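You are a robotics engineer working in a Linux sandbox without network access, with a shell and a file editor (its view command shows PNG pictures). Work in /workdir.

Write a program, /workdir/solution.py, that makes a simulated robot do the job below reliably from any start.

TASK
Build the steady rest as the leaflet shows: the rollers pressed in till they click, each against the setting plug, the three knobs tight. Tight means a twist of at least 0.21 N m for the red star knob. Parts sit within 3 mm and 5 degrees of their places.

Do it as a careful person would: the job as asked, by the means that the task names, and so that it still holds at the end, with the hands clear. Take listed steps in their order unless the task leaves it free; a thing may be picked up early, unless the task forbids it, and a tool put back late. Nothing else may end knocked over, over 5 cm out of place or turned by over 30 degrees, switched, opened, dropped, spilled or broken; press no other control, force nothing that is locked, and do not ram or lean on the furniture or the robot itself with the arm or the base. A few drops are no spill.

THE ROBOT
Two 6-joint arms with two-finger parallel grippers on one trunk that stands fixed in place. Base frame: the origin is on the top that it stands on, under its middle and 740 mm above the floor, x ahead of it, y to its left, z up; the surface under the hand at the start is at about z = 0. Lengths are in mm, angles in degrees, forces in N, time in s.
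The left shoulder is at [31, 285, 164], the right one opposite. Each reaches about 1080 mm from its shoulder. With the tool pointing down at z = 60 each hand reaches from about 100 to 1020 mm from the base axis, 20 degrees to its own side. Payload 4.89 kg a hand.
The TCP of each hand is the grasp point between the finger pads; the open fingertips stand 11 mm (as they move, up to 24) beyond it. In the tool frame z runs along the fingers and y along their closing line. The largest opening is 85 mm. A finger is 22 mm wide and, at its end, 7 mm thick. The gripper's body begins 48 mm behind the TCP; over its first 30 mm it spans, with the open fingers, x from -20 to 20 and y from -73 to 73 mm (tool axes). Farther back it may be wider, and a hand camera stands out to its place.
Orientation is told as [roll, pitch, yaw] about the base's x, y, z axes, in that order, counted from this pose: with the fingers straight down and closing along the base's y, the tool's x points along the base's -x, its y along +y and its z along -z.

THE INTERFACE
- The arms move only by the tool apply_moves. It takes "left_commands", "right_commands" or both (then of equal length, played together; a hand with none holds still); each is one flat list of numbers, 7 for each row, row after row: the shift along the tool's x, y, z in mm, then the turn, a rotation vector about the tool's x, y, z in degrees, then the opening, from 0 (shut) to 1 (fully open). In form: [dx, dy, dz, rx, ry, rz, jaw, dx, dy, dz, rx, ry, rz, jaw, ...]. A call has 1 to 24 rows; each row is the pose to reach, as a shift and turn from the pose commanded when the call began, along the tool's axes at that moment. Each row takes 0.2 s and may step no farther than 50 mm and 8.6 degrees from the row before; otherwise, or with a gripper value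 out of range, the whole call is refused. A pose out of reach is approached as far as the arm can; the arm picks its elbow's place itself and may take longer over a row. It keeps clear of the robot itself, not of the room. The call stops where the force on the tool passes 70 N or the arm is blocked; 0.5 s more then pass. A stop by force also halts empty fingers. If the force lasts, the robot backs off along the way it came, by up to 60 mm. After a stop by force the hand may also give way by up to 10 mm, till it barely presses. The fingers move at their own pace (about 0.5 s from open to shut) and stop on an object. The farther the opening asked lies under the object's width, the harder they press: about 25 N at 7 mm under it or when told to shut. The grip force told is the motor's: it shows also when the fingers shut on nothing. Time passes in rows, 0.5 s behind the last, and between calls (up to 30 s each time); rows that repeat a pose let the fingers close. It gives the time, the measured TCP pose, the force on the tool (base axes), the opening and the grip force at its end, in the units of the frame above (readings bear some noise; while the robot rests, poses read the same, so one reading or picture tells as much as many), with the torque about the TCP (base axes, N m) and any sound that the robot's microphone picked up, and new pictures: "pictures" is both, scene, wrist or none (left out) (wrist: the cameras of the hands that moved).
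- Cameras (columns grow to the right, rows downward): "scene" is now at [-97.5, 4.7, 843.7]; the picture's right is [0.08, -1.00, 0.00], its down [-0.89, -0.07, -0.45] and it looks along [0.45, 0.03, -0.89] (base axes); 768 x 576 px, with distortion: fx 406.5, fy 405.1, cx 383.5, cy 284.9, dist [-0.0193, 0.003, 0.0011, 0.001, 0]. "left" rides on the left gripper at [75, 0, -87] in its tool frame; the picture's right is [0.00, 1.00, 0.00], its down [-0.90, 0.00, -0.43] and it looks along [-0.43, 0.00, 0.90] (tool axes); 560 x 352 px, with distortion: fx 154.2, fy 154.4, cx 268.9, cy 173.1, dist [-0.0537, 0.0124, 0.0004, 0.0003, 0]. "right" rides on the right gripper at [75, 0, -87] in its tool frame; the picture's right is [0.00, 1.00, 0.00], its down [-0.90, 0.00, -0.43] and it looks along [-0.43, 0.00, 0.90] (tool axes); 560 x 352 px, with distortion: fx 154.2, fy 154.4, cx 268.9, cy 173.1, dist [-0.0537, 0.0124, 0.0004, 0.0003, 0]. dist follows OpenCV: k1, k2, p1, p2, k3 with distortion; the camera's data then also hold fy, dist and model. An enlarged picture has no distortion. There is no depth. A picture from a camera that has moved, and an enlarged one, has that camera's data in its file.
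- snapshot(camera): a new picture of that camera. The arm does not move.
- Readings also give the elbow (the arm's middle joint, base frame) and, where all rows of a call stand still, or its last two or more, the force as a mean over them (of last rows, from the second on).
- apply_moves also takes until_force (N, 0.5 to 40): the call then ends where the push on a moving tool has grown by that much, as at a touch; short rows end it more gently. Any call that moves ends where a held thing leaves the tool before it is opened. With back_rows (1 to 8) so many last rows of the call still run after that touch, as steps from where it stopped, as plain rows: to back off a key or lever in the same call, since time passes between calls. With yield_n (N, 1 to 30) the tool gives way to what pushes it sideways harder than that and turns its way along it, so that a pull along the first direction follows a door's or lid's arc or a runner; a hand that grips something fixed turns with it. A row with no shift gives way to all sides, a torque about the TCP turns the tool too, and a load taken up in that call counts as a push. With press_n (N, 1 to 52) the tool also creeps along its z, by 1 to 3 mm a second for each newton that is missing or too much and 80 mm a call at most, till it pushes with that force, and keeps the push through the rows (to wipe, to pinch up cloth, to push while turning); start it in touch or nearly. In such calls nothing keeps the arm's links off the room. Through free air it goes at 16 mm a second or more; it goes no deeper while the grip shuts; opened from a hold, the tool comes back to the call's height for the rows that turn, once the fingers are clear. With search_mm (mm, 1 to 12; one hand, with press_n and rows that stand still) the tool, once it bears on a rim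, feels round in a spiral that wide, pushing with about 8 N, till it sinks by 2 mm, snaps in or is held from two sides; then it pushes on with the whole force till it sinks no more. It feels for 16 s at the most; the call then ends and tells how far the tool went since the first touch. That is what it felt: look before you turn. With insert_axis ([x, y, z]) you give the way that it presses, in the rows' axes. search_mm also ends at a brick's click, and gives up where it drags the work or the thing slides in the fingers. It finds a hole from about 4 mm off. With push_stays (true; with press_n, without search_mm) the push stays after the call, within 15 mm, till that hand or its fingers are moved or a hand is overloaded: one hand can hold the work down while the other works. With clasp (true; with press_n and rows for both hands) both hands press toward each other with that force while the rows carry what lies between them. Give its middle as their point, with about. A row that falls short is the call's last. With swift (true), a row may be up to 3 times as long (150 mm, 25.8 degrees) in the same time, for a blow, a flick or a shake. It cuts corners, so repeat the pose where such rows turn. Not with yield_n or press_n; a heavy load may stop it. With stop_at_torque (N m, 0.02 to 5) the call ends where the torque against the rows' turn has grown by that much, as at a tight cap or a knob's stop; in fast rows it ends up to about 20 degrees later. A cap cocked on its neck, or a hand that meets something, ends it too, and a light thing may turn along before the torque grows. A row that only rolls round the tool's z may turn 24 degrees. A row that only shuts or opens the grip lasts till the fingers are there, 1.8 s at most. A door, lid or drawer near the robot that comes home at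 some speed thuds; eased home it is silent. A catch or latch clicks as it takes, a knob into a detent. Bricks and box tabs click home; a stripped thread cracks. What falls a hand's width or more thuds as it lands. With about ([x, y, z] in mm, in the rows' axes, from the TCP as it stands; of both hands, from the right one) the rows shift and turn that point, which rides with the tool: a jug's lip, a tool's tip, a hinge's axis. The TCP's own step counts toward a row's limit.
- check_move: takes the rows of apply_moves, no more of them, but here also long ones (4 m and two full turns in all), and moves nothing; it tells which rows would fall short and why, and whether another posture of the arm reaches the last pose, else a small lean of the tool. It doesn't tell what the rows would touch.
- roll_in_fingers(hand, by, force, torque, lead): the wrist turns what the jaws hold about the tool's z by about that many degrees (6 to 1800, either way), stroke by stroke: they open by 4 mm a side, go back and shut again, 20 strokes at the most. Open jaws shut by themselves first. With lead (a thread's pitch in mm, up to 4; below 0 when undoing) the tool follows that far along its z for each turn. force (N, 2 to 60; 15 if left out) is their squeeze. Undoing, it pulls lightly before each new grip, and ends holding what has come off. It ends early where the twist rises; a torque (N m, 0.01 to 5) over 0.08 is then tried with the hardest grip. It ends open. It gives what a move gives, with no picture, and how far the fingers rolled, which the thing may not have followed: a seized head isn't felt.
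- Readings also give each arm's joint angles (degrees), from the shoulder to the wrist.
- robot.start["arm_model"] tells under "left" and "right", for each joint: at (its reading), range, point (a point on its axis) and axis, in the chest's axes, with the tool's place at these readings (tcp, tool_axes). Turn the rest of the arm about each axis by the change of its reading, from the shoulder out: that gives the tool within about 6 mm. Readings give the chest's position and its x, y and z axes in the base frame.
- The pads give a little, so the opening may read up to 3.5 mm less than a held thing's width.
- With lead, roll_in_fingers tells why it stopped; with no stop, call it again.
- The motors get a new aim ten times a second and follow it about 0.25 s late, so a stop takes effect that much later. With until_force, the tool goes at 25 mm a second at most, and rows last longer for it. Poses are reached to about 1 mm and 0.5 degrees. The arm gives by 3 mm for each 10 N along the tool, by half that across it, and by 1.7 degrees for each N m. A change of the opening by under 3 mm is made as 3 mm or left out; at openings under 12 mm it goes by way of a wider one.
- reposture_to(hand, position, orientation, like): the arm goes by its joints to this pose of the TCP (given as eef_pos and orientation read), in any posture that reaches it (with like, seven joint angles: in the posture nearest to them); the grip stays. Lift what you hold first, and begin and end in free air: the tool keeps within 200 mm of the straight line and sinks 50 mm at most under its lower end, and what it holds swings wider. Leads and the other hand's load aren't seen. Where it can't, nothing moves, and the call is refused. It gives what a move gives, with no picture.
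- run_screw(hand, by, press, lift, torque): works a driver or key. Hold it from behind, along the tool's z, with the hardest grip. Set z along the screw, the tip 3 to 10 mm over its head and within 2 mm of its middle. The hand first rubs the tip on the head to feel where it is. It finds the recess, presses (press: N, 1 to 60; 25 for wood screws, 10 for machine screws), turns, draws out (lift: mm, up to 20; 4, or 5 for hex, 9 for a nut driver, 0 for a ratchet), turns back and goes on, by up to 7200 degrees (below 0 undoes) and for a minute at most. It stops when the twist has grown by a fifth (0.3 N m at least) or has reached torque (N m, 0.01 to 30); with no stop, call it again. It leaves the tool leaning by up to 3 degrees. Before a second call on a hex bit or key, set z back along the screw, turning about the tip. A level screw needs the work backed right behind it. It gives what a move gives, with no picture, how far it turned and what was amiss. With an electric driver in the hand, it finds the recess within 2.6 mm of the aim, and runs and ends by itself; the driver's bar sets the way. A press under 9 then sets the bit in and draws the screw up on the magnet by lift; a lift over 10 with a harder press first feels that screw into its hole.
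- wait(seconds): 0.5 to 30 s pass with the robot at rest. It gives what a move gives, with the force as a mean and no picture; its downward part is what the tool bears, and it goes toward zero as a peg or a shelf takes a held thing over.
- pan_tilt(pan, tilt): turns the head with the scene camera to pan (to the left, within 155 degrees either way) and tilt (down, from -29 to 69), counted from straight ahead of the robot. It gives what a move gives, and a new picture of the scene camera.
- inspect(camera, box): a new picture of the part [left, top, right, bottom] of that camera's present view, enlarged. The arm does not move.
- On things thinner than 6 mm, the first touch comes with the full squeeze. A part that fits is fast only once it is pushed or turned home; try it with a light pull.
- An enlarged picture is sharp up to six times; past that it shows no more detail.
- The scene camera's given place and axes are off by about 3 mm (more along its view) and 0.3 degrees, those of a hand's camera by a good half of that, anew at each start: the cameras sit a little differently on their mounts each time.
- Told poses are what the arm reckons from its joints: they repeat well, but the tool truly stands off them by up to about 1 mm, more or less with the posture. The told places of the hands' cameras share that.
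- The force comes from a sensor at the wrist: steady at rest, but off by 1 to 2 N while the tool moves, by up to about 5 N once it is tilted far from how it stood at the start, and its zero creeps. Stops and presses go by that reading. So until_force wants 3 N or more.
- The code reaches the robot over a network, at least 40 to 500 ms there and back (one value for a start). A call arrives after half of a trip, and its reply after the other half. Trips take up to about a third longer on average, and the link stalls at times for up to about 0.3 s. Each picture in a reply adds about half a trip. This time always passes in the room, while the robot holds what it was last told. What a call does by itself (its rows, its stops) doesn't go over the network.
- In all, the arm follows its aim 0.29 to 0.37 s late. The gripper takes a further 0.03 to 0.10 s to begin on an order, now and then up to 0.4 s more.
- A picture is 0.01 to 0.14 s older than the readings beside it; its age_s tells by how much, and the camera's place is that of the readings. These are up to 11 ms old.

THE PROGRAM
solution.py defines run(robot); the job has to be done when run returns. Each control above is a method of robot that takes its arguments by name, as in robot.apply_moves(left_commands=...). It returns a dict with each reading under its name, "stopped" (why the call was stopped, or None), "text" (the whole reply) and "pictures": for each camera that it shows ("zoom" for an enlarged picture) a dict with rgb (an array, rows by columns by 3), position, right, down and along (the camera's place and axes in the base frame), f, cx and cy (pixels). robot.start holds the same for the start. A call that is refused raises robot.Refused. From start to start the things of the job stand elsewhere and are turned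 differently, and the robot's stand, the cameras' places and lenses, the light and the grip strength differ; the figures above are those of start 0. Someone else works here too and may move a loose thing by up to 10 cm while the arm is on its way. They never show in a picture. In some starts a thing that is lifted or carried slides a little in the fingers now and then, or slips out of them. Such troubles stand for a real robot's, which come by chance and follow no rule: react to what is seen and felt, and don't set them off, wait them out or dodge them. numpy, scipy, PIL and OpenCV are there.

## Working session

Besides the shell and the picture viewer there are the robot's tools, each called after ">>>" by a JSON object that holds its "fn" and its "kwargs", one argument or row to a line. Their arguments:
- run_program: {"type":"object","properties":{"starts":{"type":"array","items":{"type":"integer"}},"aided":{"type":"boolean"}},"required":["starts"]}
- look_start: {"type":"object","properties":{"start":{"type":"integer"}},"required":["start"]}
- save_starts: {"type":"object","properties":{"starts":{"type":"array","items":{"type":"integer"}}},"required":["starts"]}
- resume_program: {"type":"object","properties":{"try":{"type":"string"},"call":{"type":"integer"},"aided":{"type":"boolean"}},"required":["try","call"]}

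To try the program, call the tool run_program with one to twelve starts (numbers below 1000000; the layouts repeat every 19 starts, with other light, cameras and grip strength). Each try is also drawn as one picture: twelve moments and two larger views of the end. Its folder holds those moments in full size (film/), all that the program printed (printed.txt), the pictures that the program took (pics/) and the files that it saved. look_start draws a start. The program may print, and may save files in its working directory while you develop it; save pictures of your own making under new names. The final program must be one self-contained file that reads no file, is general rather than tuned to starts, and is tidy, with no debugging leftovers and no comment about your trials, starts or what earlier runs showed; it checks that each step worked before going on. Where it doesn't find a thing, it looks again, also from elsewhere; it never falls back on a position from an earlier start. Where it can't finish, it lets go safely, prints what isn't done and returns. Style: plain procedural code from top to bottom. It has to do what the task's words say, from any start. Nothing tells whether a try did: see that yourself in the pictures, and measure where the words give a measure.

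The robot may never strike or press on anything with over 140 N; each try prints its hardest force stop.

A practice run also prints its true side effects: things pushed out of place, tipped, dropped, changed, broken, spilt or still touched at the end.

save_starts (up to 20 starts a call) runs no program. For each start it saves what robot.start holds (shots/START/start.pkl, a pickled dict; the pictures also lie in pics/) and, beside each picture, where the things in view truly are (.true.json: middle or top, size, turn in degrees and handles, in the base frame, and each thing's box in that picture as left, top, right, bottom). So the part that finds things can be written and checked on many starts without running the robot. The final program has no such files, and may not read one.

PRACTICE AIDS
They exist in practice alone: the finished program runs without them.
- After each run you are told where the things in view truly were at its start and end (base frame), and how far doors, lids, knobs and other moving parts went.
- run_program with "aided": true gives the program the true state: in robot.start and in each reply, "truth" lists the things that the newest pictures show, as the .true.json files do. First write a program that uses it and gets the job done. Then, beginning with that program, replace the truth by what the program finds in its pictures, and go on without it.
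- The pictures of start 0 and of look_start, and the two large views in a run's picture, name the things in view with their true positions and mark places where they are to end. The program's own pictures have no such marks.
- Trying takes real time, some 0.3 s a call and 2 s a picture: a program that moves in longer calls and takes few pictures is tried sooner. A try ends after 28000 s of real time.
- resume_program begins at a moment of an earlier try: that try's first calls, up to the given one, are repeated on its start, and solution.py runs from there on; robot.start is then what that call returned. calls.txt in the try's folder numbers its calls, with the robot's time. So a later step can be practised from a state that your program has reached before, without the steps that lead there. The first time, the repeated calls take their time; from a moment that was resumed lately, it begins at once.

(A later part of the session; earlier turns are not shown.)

>>> {"fn": "run_program", "kwargs": {
  "starts": [57,58,59,60,61,62,63,64,65,66,67,68]
}}

```text
start 57: the program ran to its end; ended at 1104 s after 449 calls; force stops 0; side effects: none; picture: runs/034_start57/film.png
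truly, at the start (base frame, mm): setting plug middle [169.0, -140.0, 26.0], turned -123.0 degrees; slotted arm middle [155.0, -50.0, 7.0], turned -14.0 degrees; slotted arm middle [367.0, 312.0, 7.0], turned 82.0 degrees; slotted arm middle [336.0, 226.0, 7.0], turned -169.0 degrees; bronze roller middle [399.0, -158.0, 12.0], turned -180.0 degrees; red star knob middle [281.0, -125.0, 12.0], turned -56.0 degrees; bronze roller middle [608.0, -177.0, 12.0], turned 46.0 degrees; red star knob middle [324.0, -205.0, 12.0], turned 5.0 degrees; bronze roller middle [417.0, -247.0, 12.0], turned 69.0 degrees; red star knob middle [312.0, -258.0, 12.0], turned -140.0 degrees; leaflet middle [649.0, 111.0, 133.0], turned -87.0 degrees
truly, at the end (base frame, mm): setting plug middle [360.0, 40.0, 44.0], turned -125.0 degrees; slotted arm middle [298.0, 40.0, 39.0], turned 180.0 degrees; slotted arm middle [391.0, -13.0, 39.0], turned -60.0 degrees; slotted arm middle [391.0, 94.0, 39.0], turned 60.0 degrees; bronze roller middle [373.0, 63.0, 47.0], turned 90.0 degrees; red star knob middle [400.0, 109.0, 58.0], turned -72.0 degrees; bronze roller middle [373.0, 18.0, 47.0], turned 135.0 degrees; red star knob middle [400.0, -29.0, 58.0], turned 29.0 degrees; bronze roller middle [334.0, 40.0, 47.0], turned 69.0 degrees; red star knob middle [280.0, 40.0, 58.0], turned -122.0 degrees
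Setback: the fingers missed the knob.
The steady rest is built.

start 58: the program ran to its end; ended at 1549 s after 680 calls; force stops 0; side effects: none; picture: runs/034_start58/film.png
truly, at the start (base frame, mm): setting plug middle [272.0, -138.0, 26.0], turned -23.0 degrees; slotted arm middle [175.0, 145.0, 7.0], turned -70.0 degrees; slotted arm middle [363.0, 352.0, 7.0], turned -128.0 degrees; slotted arm middle [362.0, 199.0, 7.0], turned -4.0 degrees; bronze roller middle [498.0, -124.0, 12.0], turned 27.0 degrees; red star knob middle [215.0, -57.0, 12.0], turned -95.0 degrees; bronze roller middle [603.0, -256.0, 12.0], turned 119.0 degrees; red star knob middle [373.0, -189.0, 12.0], turned -90.0 degrees; bronze roller middle [492.0, -391.0, 12.0], turned -162.0 degrees; red star knob middle [248.0, -238.0, 12.0], turned 7.0 degrees; leaflet middle [652.0, 30.0, 133.0], turned -92.0 degrees; brass clamp collar middle [380.0, -660.0, 7.0], turned -90.0 degrees; centre cone middle [280.0, -660.0, 20.0], turned -90.0 degrees
truly, at the end (base frame, mm): setting plug middle [360.0, 41.0, 44.0], turned -24.0 degrees; slotted arm middle [298.0, 40.0, 39.0], turned -179.0 degrees; slotted arm middle [391.0, -13.0, 39.0], turned -60.0 degrees; slotted arm middle [391.0, 94.0, 39.0], turned 60.0 degrees; bronze roller middle [373.0, 63.0, 47.0], turned 44.0 degrees; red star knob middle [400.0, 109.0, 58.0], turned -74.0 degrees; bronze roller middle [334.0, 41.0, 47.0], turned 147.0 degrees; red star knob middle [280.0, 40.0, 58.0], turned -67.0 degrees; bronze roller middle [373.0, 18.0, 47.0], turned -110.0 degrees; red star knob middle [400.0, -29.0, 58.0], turned 10.0 degrees
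Setback: the roller slipped out of the fingers.
Setback: the roller slipped out of the fingers.
Setback: the fingers came down on something by the roller.
The steady rest is built.

start 59: the program ran to its end; ended at 1326 s after 535 calls; force stops 0; side effects: none; picture: runs/034_start59/film.png
truly, at the start (base frame, mm): setting plug middle [75.0, -184.0, 26.0], turned -114.0 degrees; slotted arm middle [392.0, 195.0, 7.0], turned -100.0 degrees; slotted arm middle [229.0, -242.0, 7.0], turned -178.0 degrees; slotted arm middle [209.0, 302.0, 7.0], turned -154.0 degrees; bronze roller middle [292.0, -177.0, 12.0], turned 41.0 degrees; red star knob middle [166.0, -190.0, 12.0], turned -32.0 degrees; bronze roller middle [350.0, -275.0, 16.0], turned -90.0 degrees; red star knob middle [123.0, -271.0, 12.0], turned -86.0 degrees; bronze roller middle [311.0, -324.0, 11.0], turned -88.0 degrees; red star knob middle [259.0, -370.0, 12.0], turned 64.0 degrees; leaflet middle [536.0, -116.0, 133.0], turned -88.0 degrees; brass clamp collar middle [280.0, -710.0, 7.0], turned -90.0 degrees; centre cone middle [180.0, -710.0, 20.0], turned -90.0 degrees
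truly, at the end (base frame, mm): setting plug middle [260.0, -10.0, 44.0], turned -163.0 degrees; slotted arm middle [198.0, -10.0, 39.0], turned -180.0 degrees; slotted arm middle [291.0, 44.0, 39.0], turned 59.0 degrees; slotted arm middle [291.0, -63.0, 39.0], turned -60.0 degrees; bronze roller middle [272.0, 13.0, 47.0], turned 70.0 degrees; red star knob middle [300.0, 59.0, 58.0], turned -42.0 degrees; bronze roller middle [234.0, -10.0, 47.0], turned -104.0 degrees; red star knob middle [180.0, -10.0, 58.0], turned -84.0 degrees; bronze roller middle [273.0, -32.0, 47.0], turned 135.0 degrees; red star knob middle [300.0, -79.0, 58.0], turned 72.0 degrees
The steady rest is built.

start 60: the program ran to its end; ended at 1301 s after 483 calls; force stops 0; side effects: none; picture: runs/034_start60/film.png
truly, at the start (base frame, mm): setting plug middle [175.0, -278.0, 26.0], turned -91.0 degrees; slotted arm middle [229.0, 121.0, 7.0], turned -119.0 degrees; slotted arm middle [348.0, 158.0, 7.0], turned -39.0 degrees; slotted arm middle [123.0, 107.0, 7.0], turned -4.0 degrees; bronze roller middle [438.0, -232.0, 11.0], turned 131.0 degrees; red star knob middle [327.0, -228.0, 12.0], turned -48.0 degrees; bronze roller middle [507.0, -354.0, 12.0], turned -131.0 degrees; red star knob middle [234.0, -292.0, 12.0], turned 163.0 degrees; bronze roller middle [369.0, -398.0, 12.0], turned 143.0 degrees; red star knob middle [275.0, -449.0, 12.0], turned -73.0 degrees; leaflet middle [598.0, -16.0, 133.0], turned -95.0 degrees; brass clamp collar middle [330.0, -760.0, 7.0], turned -90.0 degrees; centre cone middle [230.0, -760.0, 20.0], turned -90.0 degrees
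truly, at the end (base frame, mm): setting plug middle [310.0, -60.0, 44.0], turned -139.0 degrees; slotted arm middle [341.0, -6.0, 39.0], turned 60.0 degrees; slotted arm middle [248.0, -60.0, 39.0], turned -180.0 degrees; slotted arm middle [341.0, -113.0, 39.0], turned -60.0 degrees; bronze roller middle [323.0, -38.0, 47.0], turned -139.0 degrees; red star knob middle [350.0, 9.0, 58.0], turned -31.0 degrees; bronze roller middle [322.0, -82.0, 47.0], turned -101.0 degrees; red star knob middle [230.0, -60.0, 58.0], turned 151.0 degrees; bronze roller middle [284.0, -60.0, 47.0], turned 114.0 degrees; red star knob middle [350.0, -129.0, 58.0], turned -52.0 degrees
The steady rest is built.

start 61: the program ran to its end; ended at 999 s after 408 calls; force stops 0; side effects: none; picture: runs/034_start61/film.png
truly, at the start (base frame, mm): setting plug middle [197.0, 23.0, 26.0], turned -4.0 degrees; slotted arm middle [148.0, 256.0, 7.0], turned -98.0 degrees; slotted arm middle [406.0, 391.0, 7.0], turned 18.0 degrees; slotted arm middle [370.0, 307.0, 7.0], turned -172.0 degrees; bronze roller middle [390.0, -51.0, 12.0], turned 179.0 degrees; red star knob middle [202.0, -51.0, 12.0], turned -138.0 degrees; bronze roller middle [357.0, -134.0, 12.0], turned -165.0 degrees; red star knob middle [292.0, -123.0, 12.0], turned -160.0 degrees; bronze roller middle [543.0, -128.0, 12.0], turned 98.0 degrees; red star knob middle [251.0, -197.0, 12.0], turned -28.0 degrees; leaflet middle [632.0, 124.0, 133.0], turned -87.0 degrees
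truly, at the end (base frame, mm): setting plug middle [360.0, 140.0, 44.0], turned -15.0 degrees; slotted arm middle [298.0, 140.0, 39.0], turned -180.0 degrees; slotted arm middle [391.0, 87.0, 39.0], turned -60.0 degrees; slotted arm middle [391.0, 194.0, 39.0], turned 60.0 degrees; bronze roller middle [373.0, 163.0, 47.0], turned 43.0 degrees; red star knob middle [400.0, 209.0, 58.0], turned -165.0 degrees; bronze roller middle [334.0, 140.0, 47.0], turned -165.0 degrees; red star knob middle [280.0, 140.0, 58.0], turned 152.0 degrees; bronze roller middle [373.0, 118.0, 47.0], turned -159.0 degrees; red star knob middle [400.0, 71.0, 58.0], turned -102.0 degrees
The steady rest is built.

start 62: the program ran to its end; ended at 1063 s after 408 calls; force stops 0; side effects: none; picture: runs/034_start62/film.png
truly, at the start (base frame, mm): setting plug middle [135.0, -131.0, 26.0], turned 31.0 degrees; slotted arm middle [85.0, 52.0, 7.0], turned -111.0 degrees; slotted arm middle [252.0, 219.0, 7.0], turned -166.0 degrees; slotted arm middle [373.0, 292.0, 7.0], turned -35.0 degrees; bronze roller middle [413.0, -142.0, 12.0], turned -71.0 degrees; red star knob middle [266.0, -147.0, 12.0], turned 8.0 degrees; bronze roller middle [535.0, -162.0, 12.0], turned 90.0 degrees; red star knob middle [126.0, -227.0, 12.0], turned -177.0 degrees; bronze roller middle [497.0, -292.0, 12.0], turned 111.0 degrees; red star knob middle [216.0, -387.0, 12.0], turned 42.0 degrees; leaflet middle [552.0, 107.0, 133.0], turned -93.0 degrees
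truly, at the end (base frame, mm): setting plug middle [260.0, 40.0, 44.0], turned 23.0 degrees; slotted arm middle [291.0, 93.0, 39.0], turned 60.0 degrees; slotted arm middle [198.0, 40.0, 39.0], turned -179.0 degrees; slotted arm middle [291.0, -14.0, 39.0], turned -59.0 degrees; bronze roller middle [273.0, 62.0, 47.0], turned 169.0 degrees; red star knob middle [300.0, 109.0, 58.0], turned 15.0 degrees; bronze roller middle [234.0, 41.0, 47.0], turned 45.0 degrees; red star knob middle [180.0, 40.0, 58.0], turned -172.0 degrees; bronze roller middle [273.0, 17.0, 47.0], turned -128.0 degrees; red star knob middle [300.0, -29.0, 58.0], turned -89.0 degrees
The steady rest is built.

start 63: the program ran to its end; ended at 1237 s after 542 calls; force stops 0; side effects: none; picture: runs/034_start63/film.png
truly, at the start (base frame, mm): setting plug middle [263.0, 4.0, 26.0], turned 62.0 degrees; slotted arm middle [183.0, 342.0, 7.0], turned -164.0 degrees; slotted arm middle [163.0, 222.0, 7.0], turned -133.0 degrees; slotted arm middle [239.0, 468.0, 7.0], turned -108.0 degrees; bronze roller middle [432.0, 66.0, 12.0], turned 41.0 degrees; red star knob middle [326.0, -14.0, 12.0], turned -104.0 degrees; bronze roller middle [359.0, 38.0, 12.0], turned 166.0 degrees; red star knob middle [388.0, -36.0, 12.0], turned 44.0 degrees; bronze roller middle [577.0, -129.0, 12.0], turned 153.0 degrees; red star knob middle [315.0, -155.0, 12.0], turned -64.0 degrees; leaflet middle [636.0, 177.0, 133.0], turned -95.0 degrees
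truly, at the end (base frame, mm): setting plug middle [360.0, 190.0, 44.0], turned 55.0 degrees; slotted arm middle [298.0, 190.0, 39.0], turned -179.0 degrees; slotted arm middle [391.0, 244.0, 39.0], turned 60.0 degrees; slotted arm middle [391.0, 137.0, 39.0], turned -61.0 degrees; bronze roller middle [373.0, 212.0, 47.0], turned -169.0 degrees; red star knob middle [400.0, 259.0, 58.0], turned -102.0 degrees; bronze roller middle [334.0, 191.0, 47.0], turned -119.0 degrees; red star knob middle [280.0, 190.0, 58.0], turned 49.0 degrees; bronze roller middle [373.0, 168.0, 47.0], turned -118.0 degrees; red star knob middle [400.0, 121.0, 58.0], turned -107.0 degrees
Setback: the roller slipped out of the fingers.
The steady rest is built.

start 64: the program ran to its end; ended at 1099 s after 405 calls; force stops 0; side effects: none; picture: runs/034_start64/film.png
truly, at the start (base frame, mm): setting plug middle [248.0, -152.0, 26.0], turned 60.0 degrees; slotted arm middle [376.0, 248.0, 7.0], turned 127.0 degrees; slotted arm middle [64.0, 91.0, 7.0], turned -94.0 degrees; slotted arm middle [272.0, 339.0, 7.0], turned -68.0 degrees; bronze roller middle [296.0, -193.0, 12.0], turned 98.0 degrees; red star knob middle [305.0, -122.0, 12.0], turned 82.0 degrees; bronze roller middle [350.0, -225.0, 16.0], turned -90.0 degrees; red star knob middle [188.0, -255.0, 12.0], turned 10.0 degrees; bronze roller middle [319.0, -283.0, 12.0], turned -170.0 degrees; red star knob middle [352.0, -371.0, 12.0], turned -137.0 degrees; leaflet middle [559.0, 40.0, 133.0], turned -90.0 degrees; brass clamp collar middle [280.0, -660.0, 7.0], turned -90.0 degrees; leaflet middle [549.0, -900.0, 133.0], turned -90.0 degrees; centre cone middle [180.0, -660.0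, 20.0], turned -90.0 degrees
truly, at the end (base frame, mm): setting plug middle [260.0, 40.0, 44.0], turned 66.0 degrees; slotted arm middle [198.0, 40.0, 39.0], turned 180.0 degrees; slotted arm middle [291.0, 93.0, 39.0], turned 60.0 degrees; slotted arm middle [291.0, -13.0, 39.0], turned -61.0 degrees; bronze roller middle [273.0, 62.0, 47.0], turned -127.0 degrees; red star knob middle [300.0, 109.0, 58.0], turned -3.0 degrees; bronze roller middle [234.0, 40.0, 47.0], turned -90.0 degrees; red star knob middle [180.0, 40.0, 58.0], turned -30.0 degrees; bronze roller middle [273.0, 18.0, 47.0], turned -65.0 degrees; red star knob middle [300.0, -29.0, 58.0], turned -44.0 degrees
The steady rest is built.

start 65: the program ran to its end; ended at 1461 s after 653 calls; force stops 0; side effects: none; picture: runs/034_start65/film.png
truly, at the start (base frame, mm): setting plug middle [325.0, -215.0, 26.0], turned 68.0 degrees; slotted arm middle [233.0, 280.0, 7.0], turned 125.0 degrees; slotted arm middle [398.0, 253.0, 7.0], turned -94.0 degrees; slotted arm middle [186.0, 98.0, 7.0], turned -52.0 degrees; bronze roller middle [519.0, -175.0, 12.0], turned -86.0 degrees; red star knob middle [284.0, -114.0, 12.0], turned 73.0 degrees; bronze roller middle [450.0, -225.0, 16.0], turned -90.0 degrees; red star knob middle [382.0, -164.0, 12.0], turned 177.0 degrees; bronze roller middle [539.0, -241.0, 12.0], turned 147.0 degrees; red star knob middle [364.0, -320.0, 12.0], turned 89.0 degrees; leaflet middle [648.0, 64.0, 133.0], turned -95.0 degrees
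truly, at the end (base frame, mm): setting plug middle [360.0, 40.0, 44.0], turned 96.0 degrees; slotted arm middle [391.0, -13.0, 39.0], turned -60.0 degrees; slotted arm middle [298.0, 40.0, 39.0], turned 180.0 degrees; slotted arm middle [391.0, 94.0, 39.0], turned 60.0 degrees; bronze roller middle [373.0, 63.0, 47.0], turned -5.0 degrees; red star knob middle [400.0, 109.0, 58.0], turned 15.0 degrees; bronze roller middle [334.0, 40.0, 47.0], turned -105.0 degrees; red star knob middle [280.0, 40.0, 58.0], turned 172.0 degrees; bronze roller middle [372.0, 18.0, 47.0], turned -108.0 degrees; red star knob middle [400.0, -29.0, 58.0], turned -150.0 degrees
Setback: the fingers came down on something by the arm.
Setback: the arm slipped out of the fingers.
Setback: the knob slipped out of the fingers.
The steady rest is built.

start 66: the program ran to its end; ended at 1600 s after 655 calls; force stops 0; side effects: none; picture: runs/034_start66/film.png
truly, at the start (base frame, mm): setting plug middle [162.0, -99.0, 26.0], turned 40.0 degrees; slotted arm middle [198.0, 52.0, 7.0], turned -97.0 degrees; slotted arm middle [187.0, 320.0, 7.0], turned 73.0 degrees; slotted arm middle [398.0, 313.0, 7.0], turned 56.0 degrees; bronze roller middle [541.0, -270.0, 12.0], turned 142.0 degrees; red star knob middle [297.0, -218.0, 12.0], turned -83.0 degrees; bronze roller middle [490.0, -267.0, 12.0], turned -153.0 degrees; red star knob middle [357.0, -189.0, 12.0], turned 164.0 degrees; bronze roller middle [561.0, -372.0, 12.0], turned 152.0 degrees; red star knob middle [232.0, -307.0, 12.0], turned 173.0 degrees; leaflet middle [650.0, 17.0, 133.0], turned -91.0 degrees; brass clamp collar middle [380.0, -710.0, 7.0], turned -90.0 degrees
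truly, at the end (base frame, mm): setting plug middle [360.0, -10.0, 44.0], turned 19.0 degrees; slotted arm middle [391.0, 43.0, 39.0], turned 59.0 degrees; slotted arm middle [391.0, -64.0, 39.0], turned -59.0 degrees; slotted arm middle [298.0, -10.0, 39.0], turned 180.0 degrees; bronze roller middle [334.0, -10.0, 47.0], turned 128.0 degrees; red star knob middle [280.0, -10.0, 58.0], turned 12.0 degrees; bronze roller middle [372.0, 13.0, 47.0], turned 116.0 degrees; red star knob middle [400.0, 59.0, 58.0], turned 160.0 degrees; bronze roller middle [372.0, -33.0, 47.0], turned -88.0 degrees; red star knob middle [400.0, -79.0, 58.0], turned -167.0 degrees
Setback: the roller slipped out of the fingers.
Setback: the knob slipped out of the fingers.
Setback: the knob slipped out of the fingers.
The steady rest is built.

start 67: the program ran to its end; ended at 1134 s after 497 calls; force stops 0; side effects: none; picture: runs/034_start67/film.png
truly, at the start (base frame, mm): setting plug middle [160.0, -94.0, 26.0], turned -140.0 degrees; slotted arm middle [53.0, 157.0, 7.0], turned 102.0 degrees; slotted arm middle [168.0, 290.0, 7.0], turned -160.0 degrees; slotted arm middle [322.0, 312.0, 7.0], turned -91.0 degrees; bronze roller middle [422.0, -74.0, 12.0], turned -93.0 degrees; red star knob middle [229.0, -62.0, 12.0], turned -43.0 degrees; bronze roller middle [419.0, -170.0, 12.0], turned -168.0 degrees; red star knob middle [205.0, -207.0, 12.0], turned 160.0 degrees; bronze roller middle [550.0, -217.0, 12.0], turned -156.0 degrees; red star knob middle [277.0, -296.0, 12.0], turned 80.0 degrees; leaflet middle [517.0, 174.0, 133.0], turned -93.0 degrees
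truly, at the end (base frame, mm): setting plug middle [260.0, 90.0, 44.0], turned -145.0 degrees; slotted arm middle [291.0, 144.0, 39.0], turned 59.0 degrees; slotted arm middle [198.0, 90.0, 39.0], turned 180.0 degrees; slotted arm middle [291.0, 37.0, 39.0], turned -60.0 degrees; bronze roller middle [272.0, 113.0, 47.0], turned -79.0 degrees; red star knob middle [300.0, 159.0, 58.0], turned -67.0 degrees; bronze roller middle [234.0, 90.0, 47.0], turned 163.0 degrees; red star knob middle [180.0, 90.0, 58.0], turned 117.0 degrees; bronze roller middle [273.0, 68.0, 47.0], turned -36.0 degrees; red star knob middle [300.0, 21.0, 58.0], turned 7.0 degrees
Setback: the fingers missed the arm.
The steady rest is built.

start 68: the program ran to its end; ended at 1293 s after 458 calls; force stops 0; side effects: none; picture: runs/034_start68/film.png
truly, at the start (base frame, mm): setting plug middle [211.0, -139.0, 26.0], turned -29.0 degrees; slotted arm middle [115.0, 10.0, 7.0], turned -79.0 degrees; slotted arm middle [212.0, 325.0, 7.0], turned -4.0 degrees; slotted arm middle [145.0, 216.0, 7.0], turned -53.0 degrees; bronze roller middle [294.0, -147.0, 12.0], turned 4.0 degrees; red star knob middle [113.0, -102.0, 12.0], turned 84.0 degrees; bronze roller middle [400.0, -225.0, 16.0], turned -90.0 degrees; red star knob middle [208.0, -208.0, 12.0], turned -131.0 degrees; bronze roller middle [331.0, -371.0, 12.0], turned 3.0 degrees; red star knob middle [139.0, -256.0, 12.0], turned -88.0 degrees; leaflet middle [553.0, 176.0, 133.0], turned -85.0 degrees
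truly, at the end (base frame, mm): setting plug middle [310.0, 40.0, 44.0], turned -28.0 degrees; slotted arm middle [341.0, 94.0, 39.0], turned 59.0 degrees; slotted arm middle [341.0, -13.0, 39.0], turned -60.0 degrees; slotted arm middle [248.0, 40.0, 39.0], turned 180.0 degrees; bronze roller middle [322.0, 63.0, 47.0], turned 34.0 degrees; red star knob middle [350.0, 109.0, 58.0], turned 42.0 degrees; bronze roller middle [284.0, 40.0, 47.0], turned -105.0 degrees; red star knob middle [230.0, 40.0, 58.0], turned 178.0 degrees; bronze roller middle [323.0, 18.0, 47.0], turned 153.0 degrees; red star knob middle [350.0, -29.0, 58.0], turned -139.0 degrees
Setback: the fingers missed the arm.
The steady rest is built.
```

View /workdir/runs/034_start66/film.png

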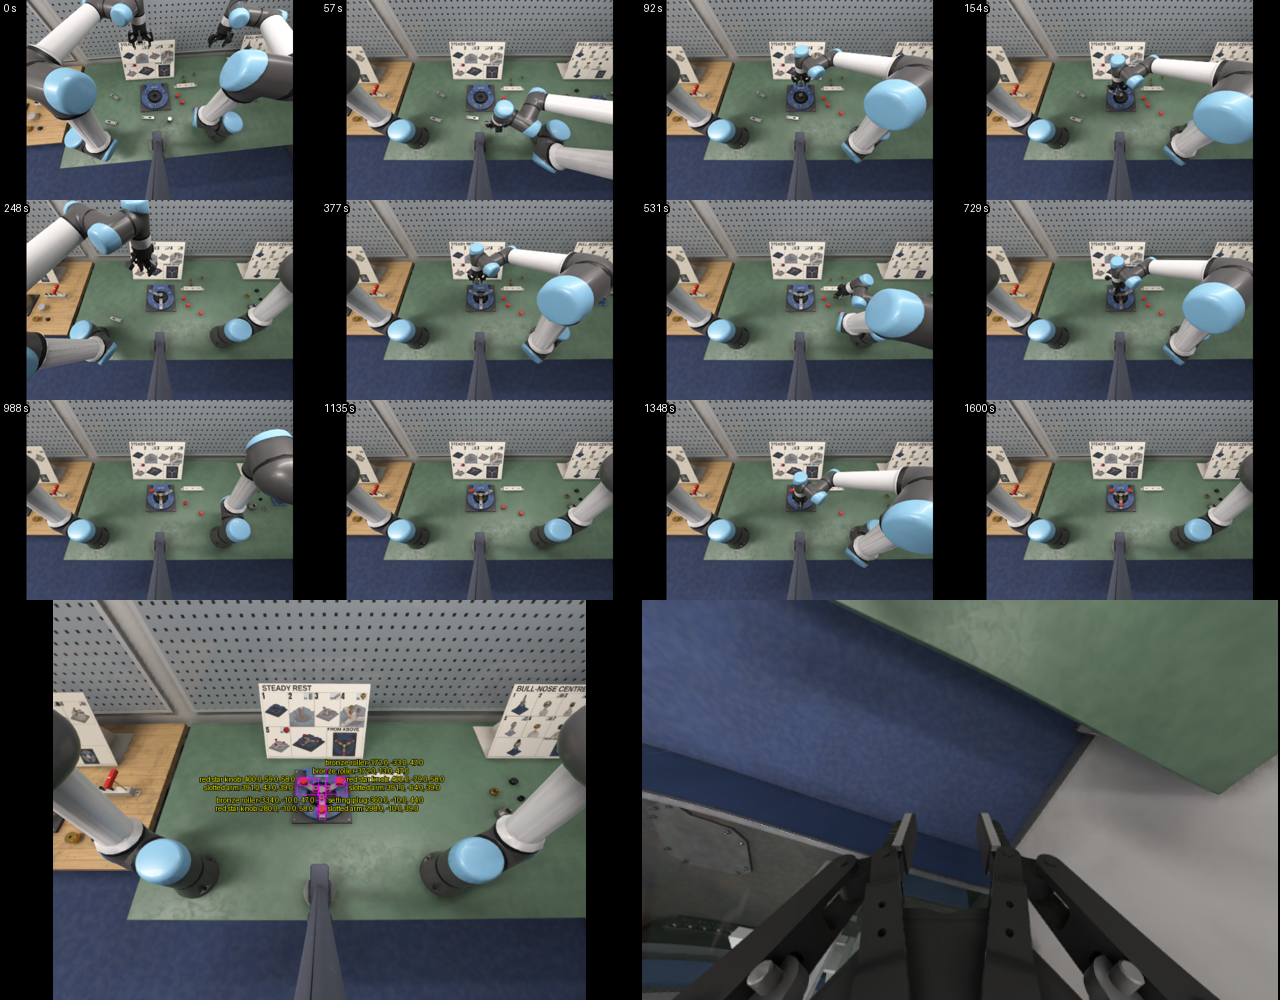

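```bash
cd /workdir; ls runs/034_start66 runs/034_start66/film | head -50; grep -n -i "roll_in" runs/034_start66/calls.txt | cut -c1-400; grep -c -i snap runs/034_start*/calls.txt; grep -i -c thud runs/034_start*/calls.txt; head -5 runs/034_start66/calls.txt | cut -c1-300
```

```text
runs/034_start66:
calls.txt
film
film.png
pics
printed.txt
solution.py

runs/034_start66/film:
00_0s.png
01_57s.png
02_92s.png
03_154s.png
04_248s.png
05_377s.png
06_531s.png
07_729s.png
08_988s.png
09_1135s.png
10_1348s.png
11_1600s.png
431:431 870.2 s roll_in_fingers
432:432 938.3 s roll_in_fingers
589:589 1277.9 s roll_in_fingers
590:590 1348.0 s roll_in_fingers
637:637 1498.6 s roll_in_fingers
638:638 1570.9 s roll_in_fingers
runs/034_start57/calls.txt:0
runs/034_start58/calls.txt:0
runs/034_start59/calls.txt:0
runs/034_start60/calls.txt:0
runs/034_start61/calls.txt:0
runs/034_start62/calls.txt:0
runs/034_start63/calls.txt:0
runs/034_start64/calls.txt:0
runs/034_start65/calls.txt:0
runs/034_start66/calls.txt:0
runs/034_start67/calls.txt:0
runs/034_start68/calls.txt:0
runs/034_start57/calls.txt:0
runs/034_start58/calls.txt:0
runs/034_start59/calls.txt:0
runs/034_start60/calls.txt:0
runs/034_start61/calls.txt:0
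runs/034_start62/calls.txt:0
runs/034_start63/calls.txt:0
runs/034_start64/calls.txt:0
runs/034_start65/calls.txt:0
runs/034_start66/calls.txt:0
runs/034_start67/calls.txt:0
runs/034_start68/calls.txt:0
1 5.7 s apply_moves
2 9.6 s apply_moves
3 15.3 s apply_moves
4 17.4 s apply_moves
5 18.7 s pan_tilt
```

```bash
cd /workdir; python - <<'E'
import glob, cv2, numpy as np
ims=[]
for s in range(57,69):
    f=sorted(glob.glob(f'runs/034_start{s}/pics/*zoom*.png'), key=lambda p:int(p.split('/')[-1].split('_')[0]))[-1]
    im=cv2.resize(cv2.imread(f),(448,282)); cv2.putText(im,str(s),(6,22),0,0.7,(0,255,255),2); ims.append(im)
cv2.imwrite('view/end034.png',np.vstack([np.hstack(ims[i:i+3]) for i in range(0,12,3)]))
E
```

```text
(no output)
```

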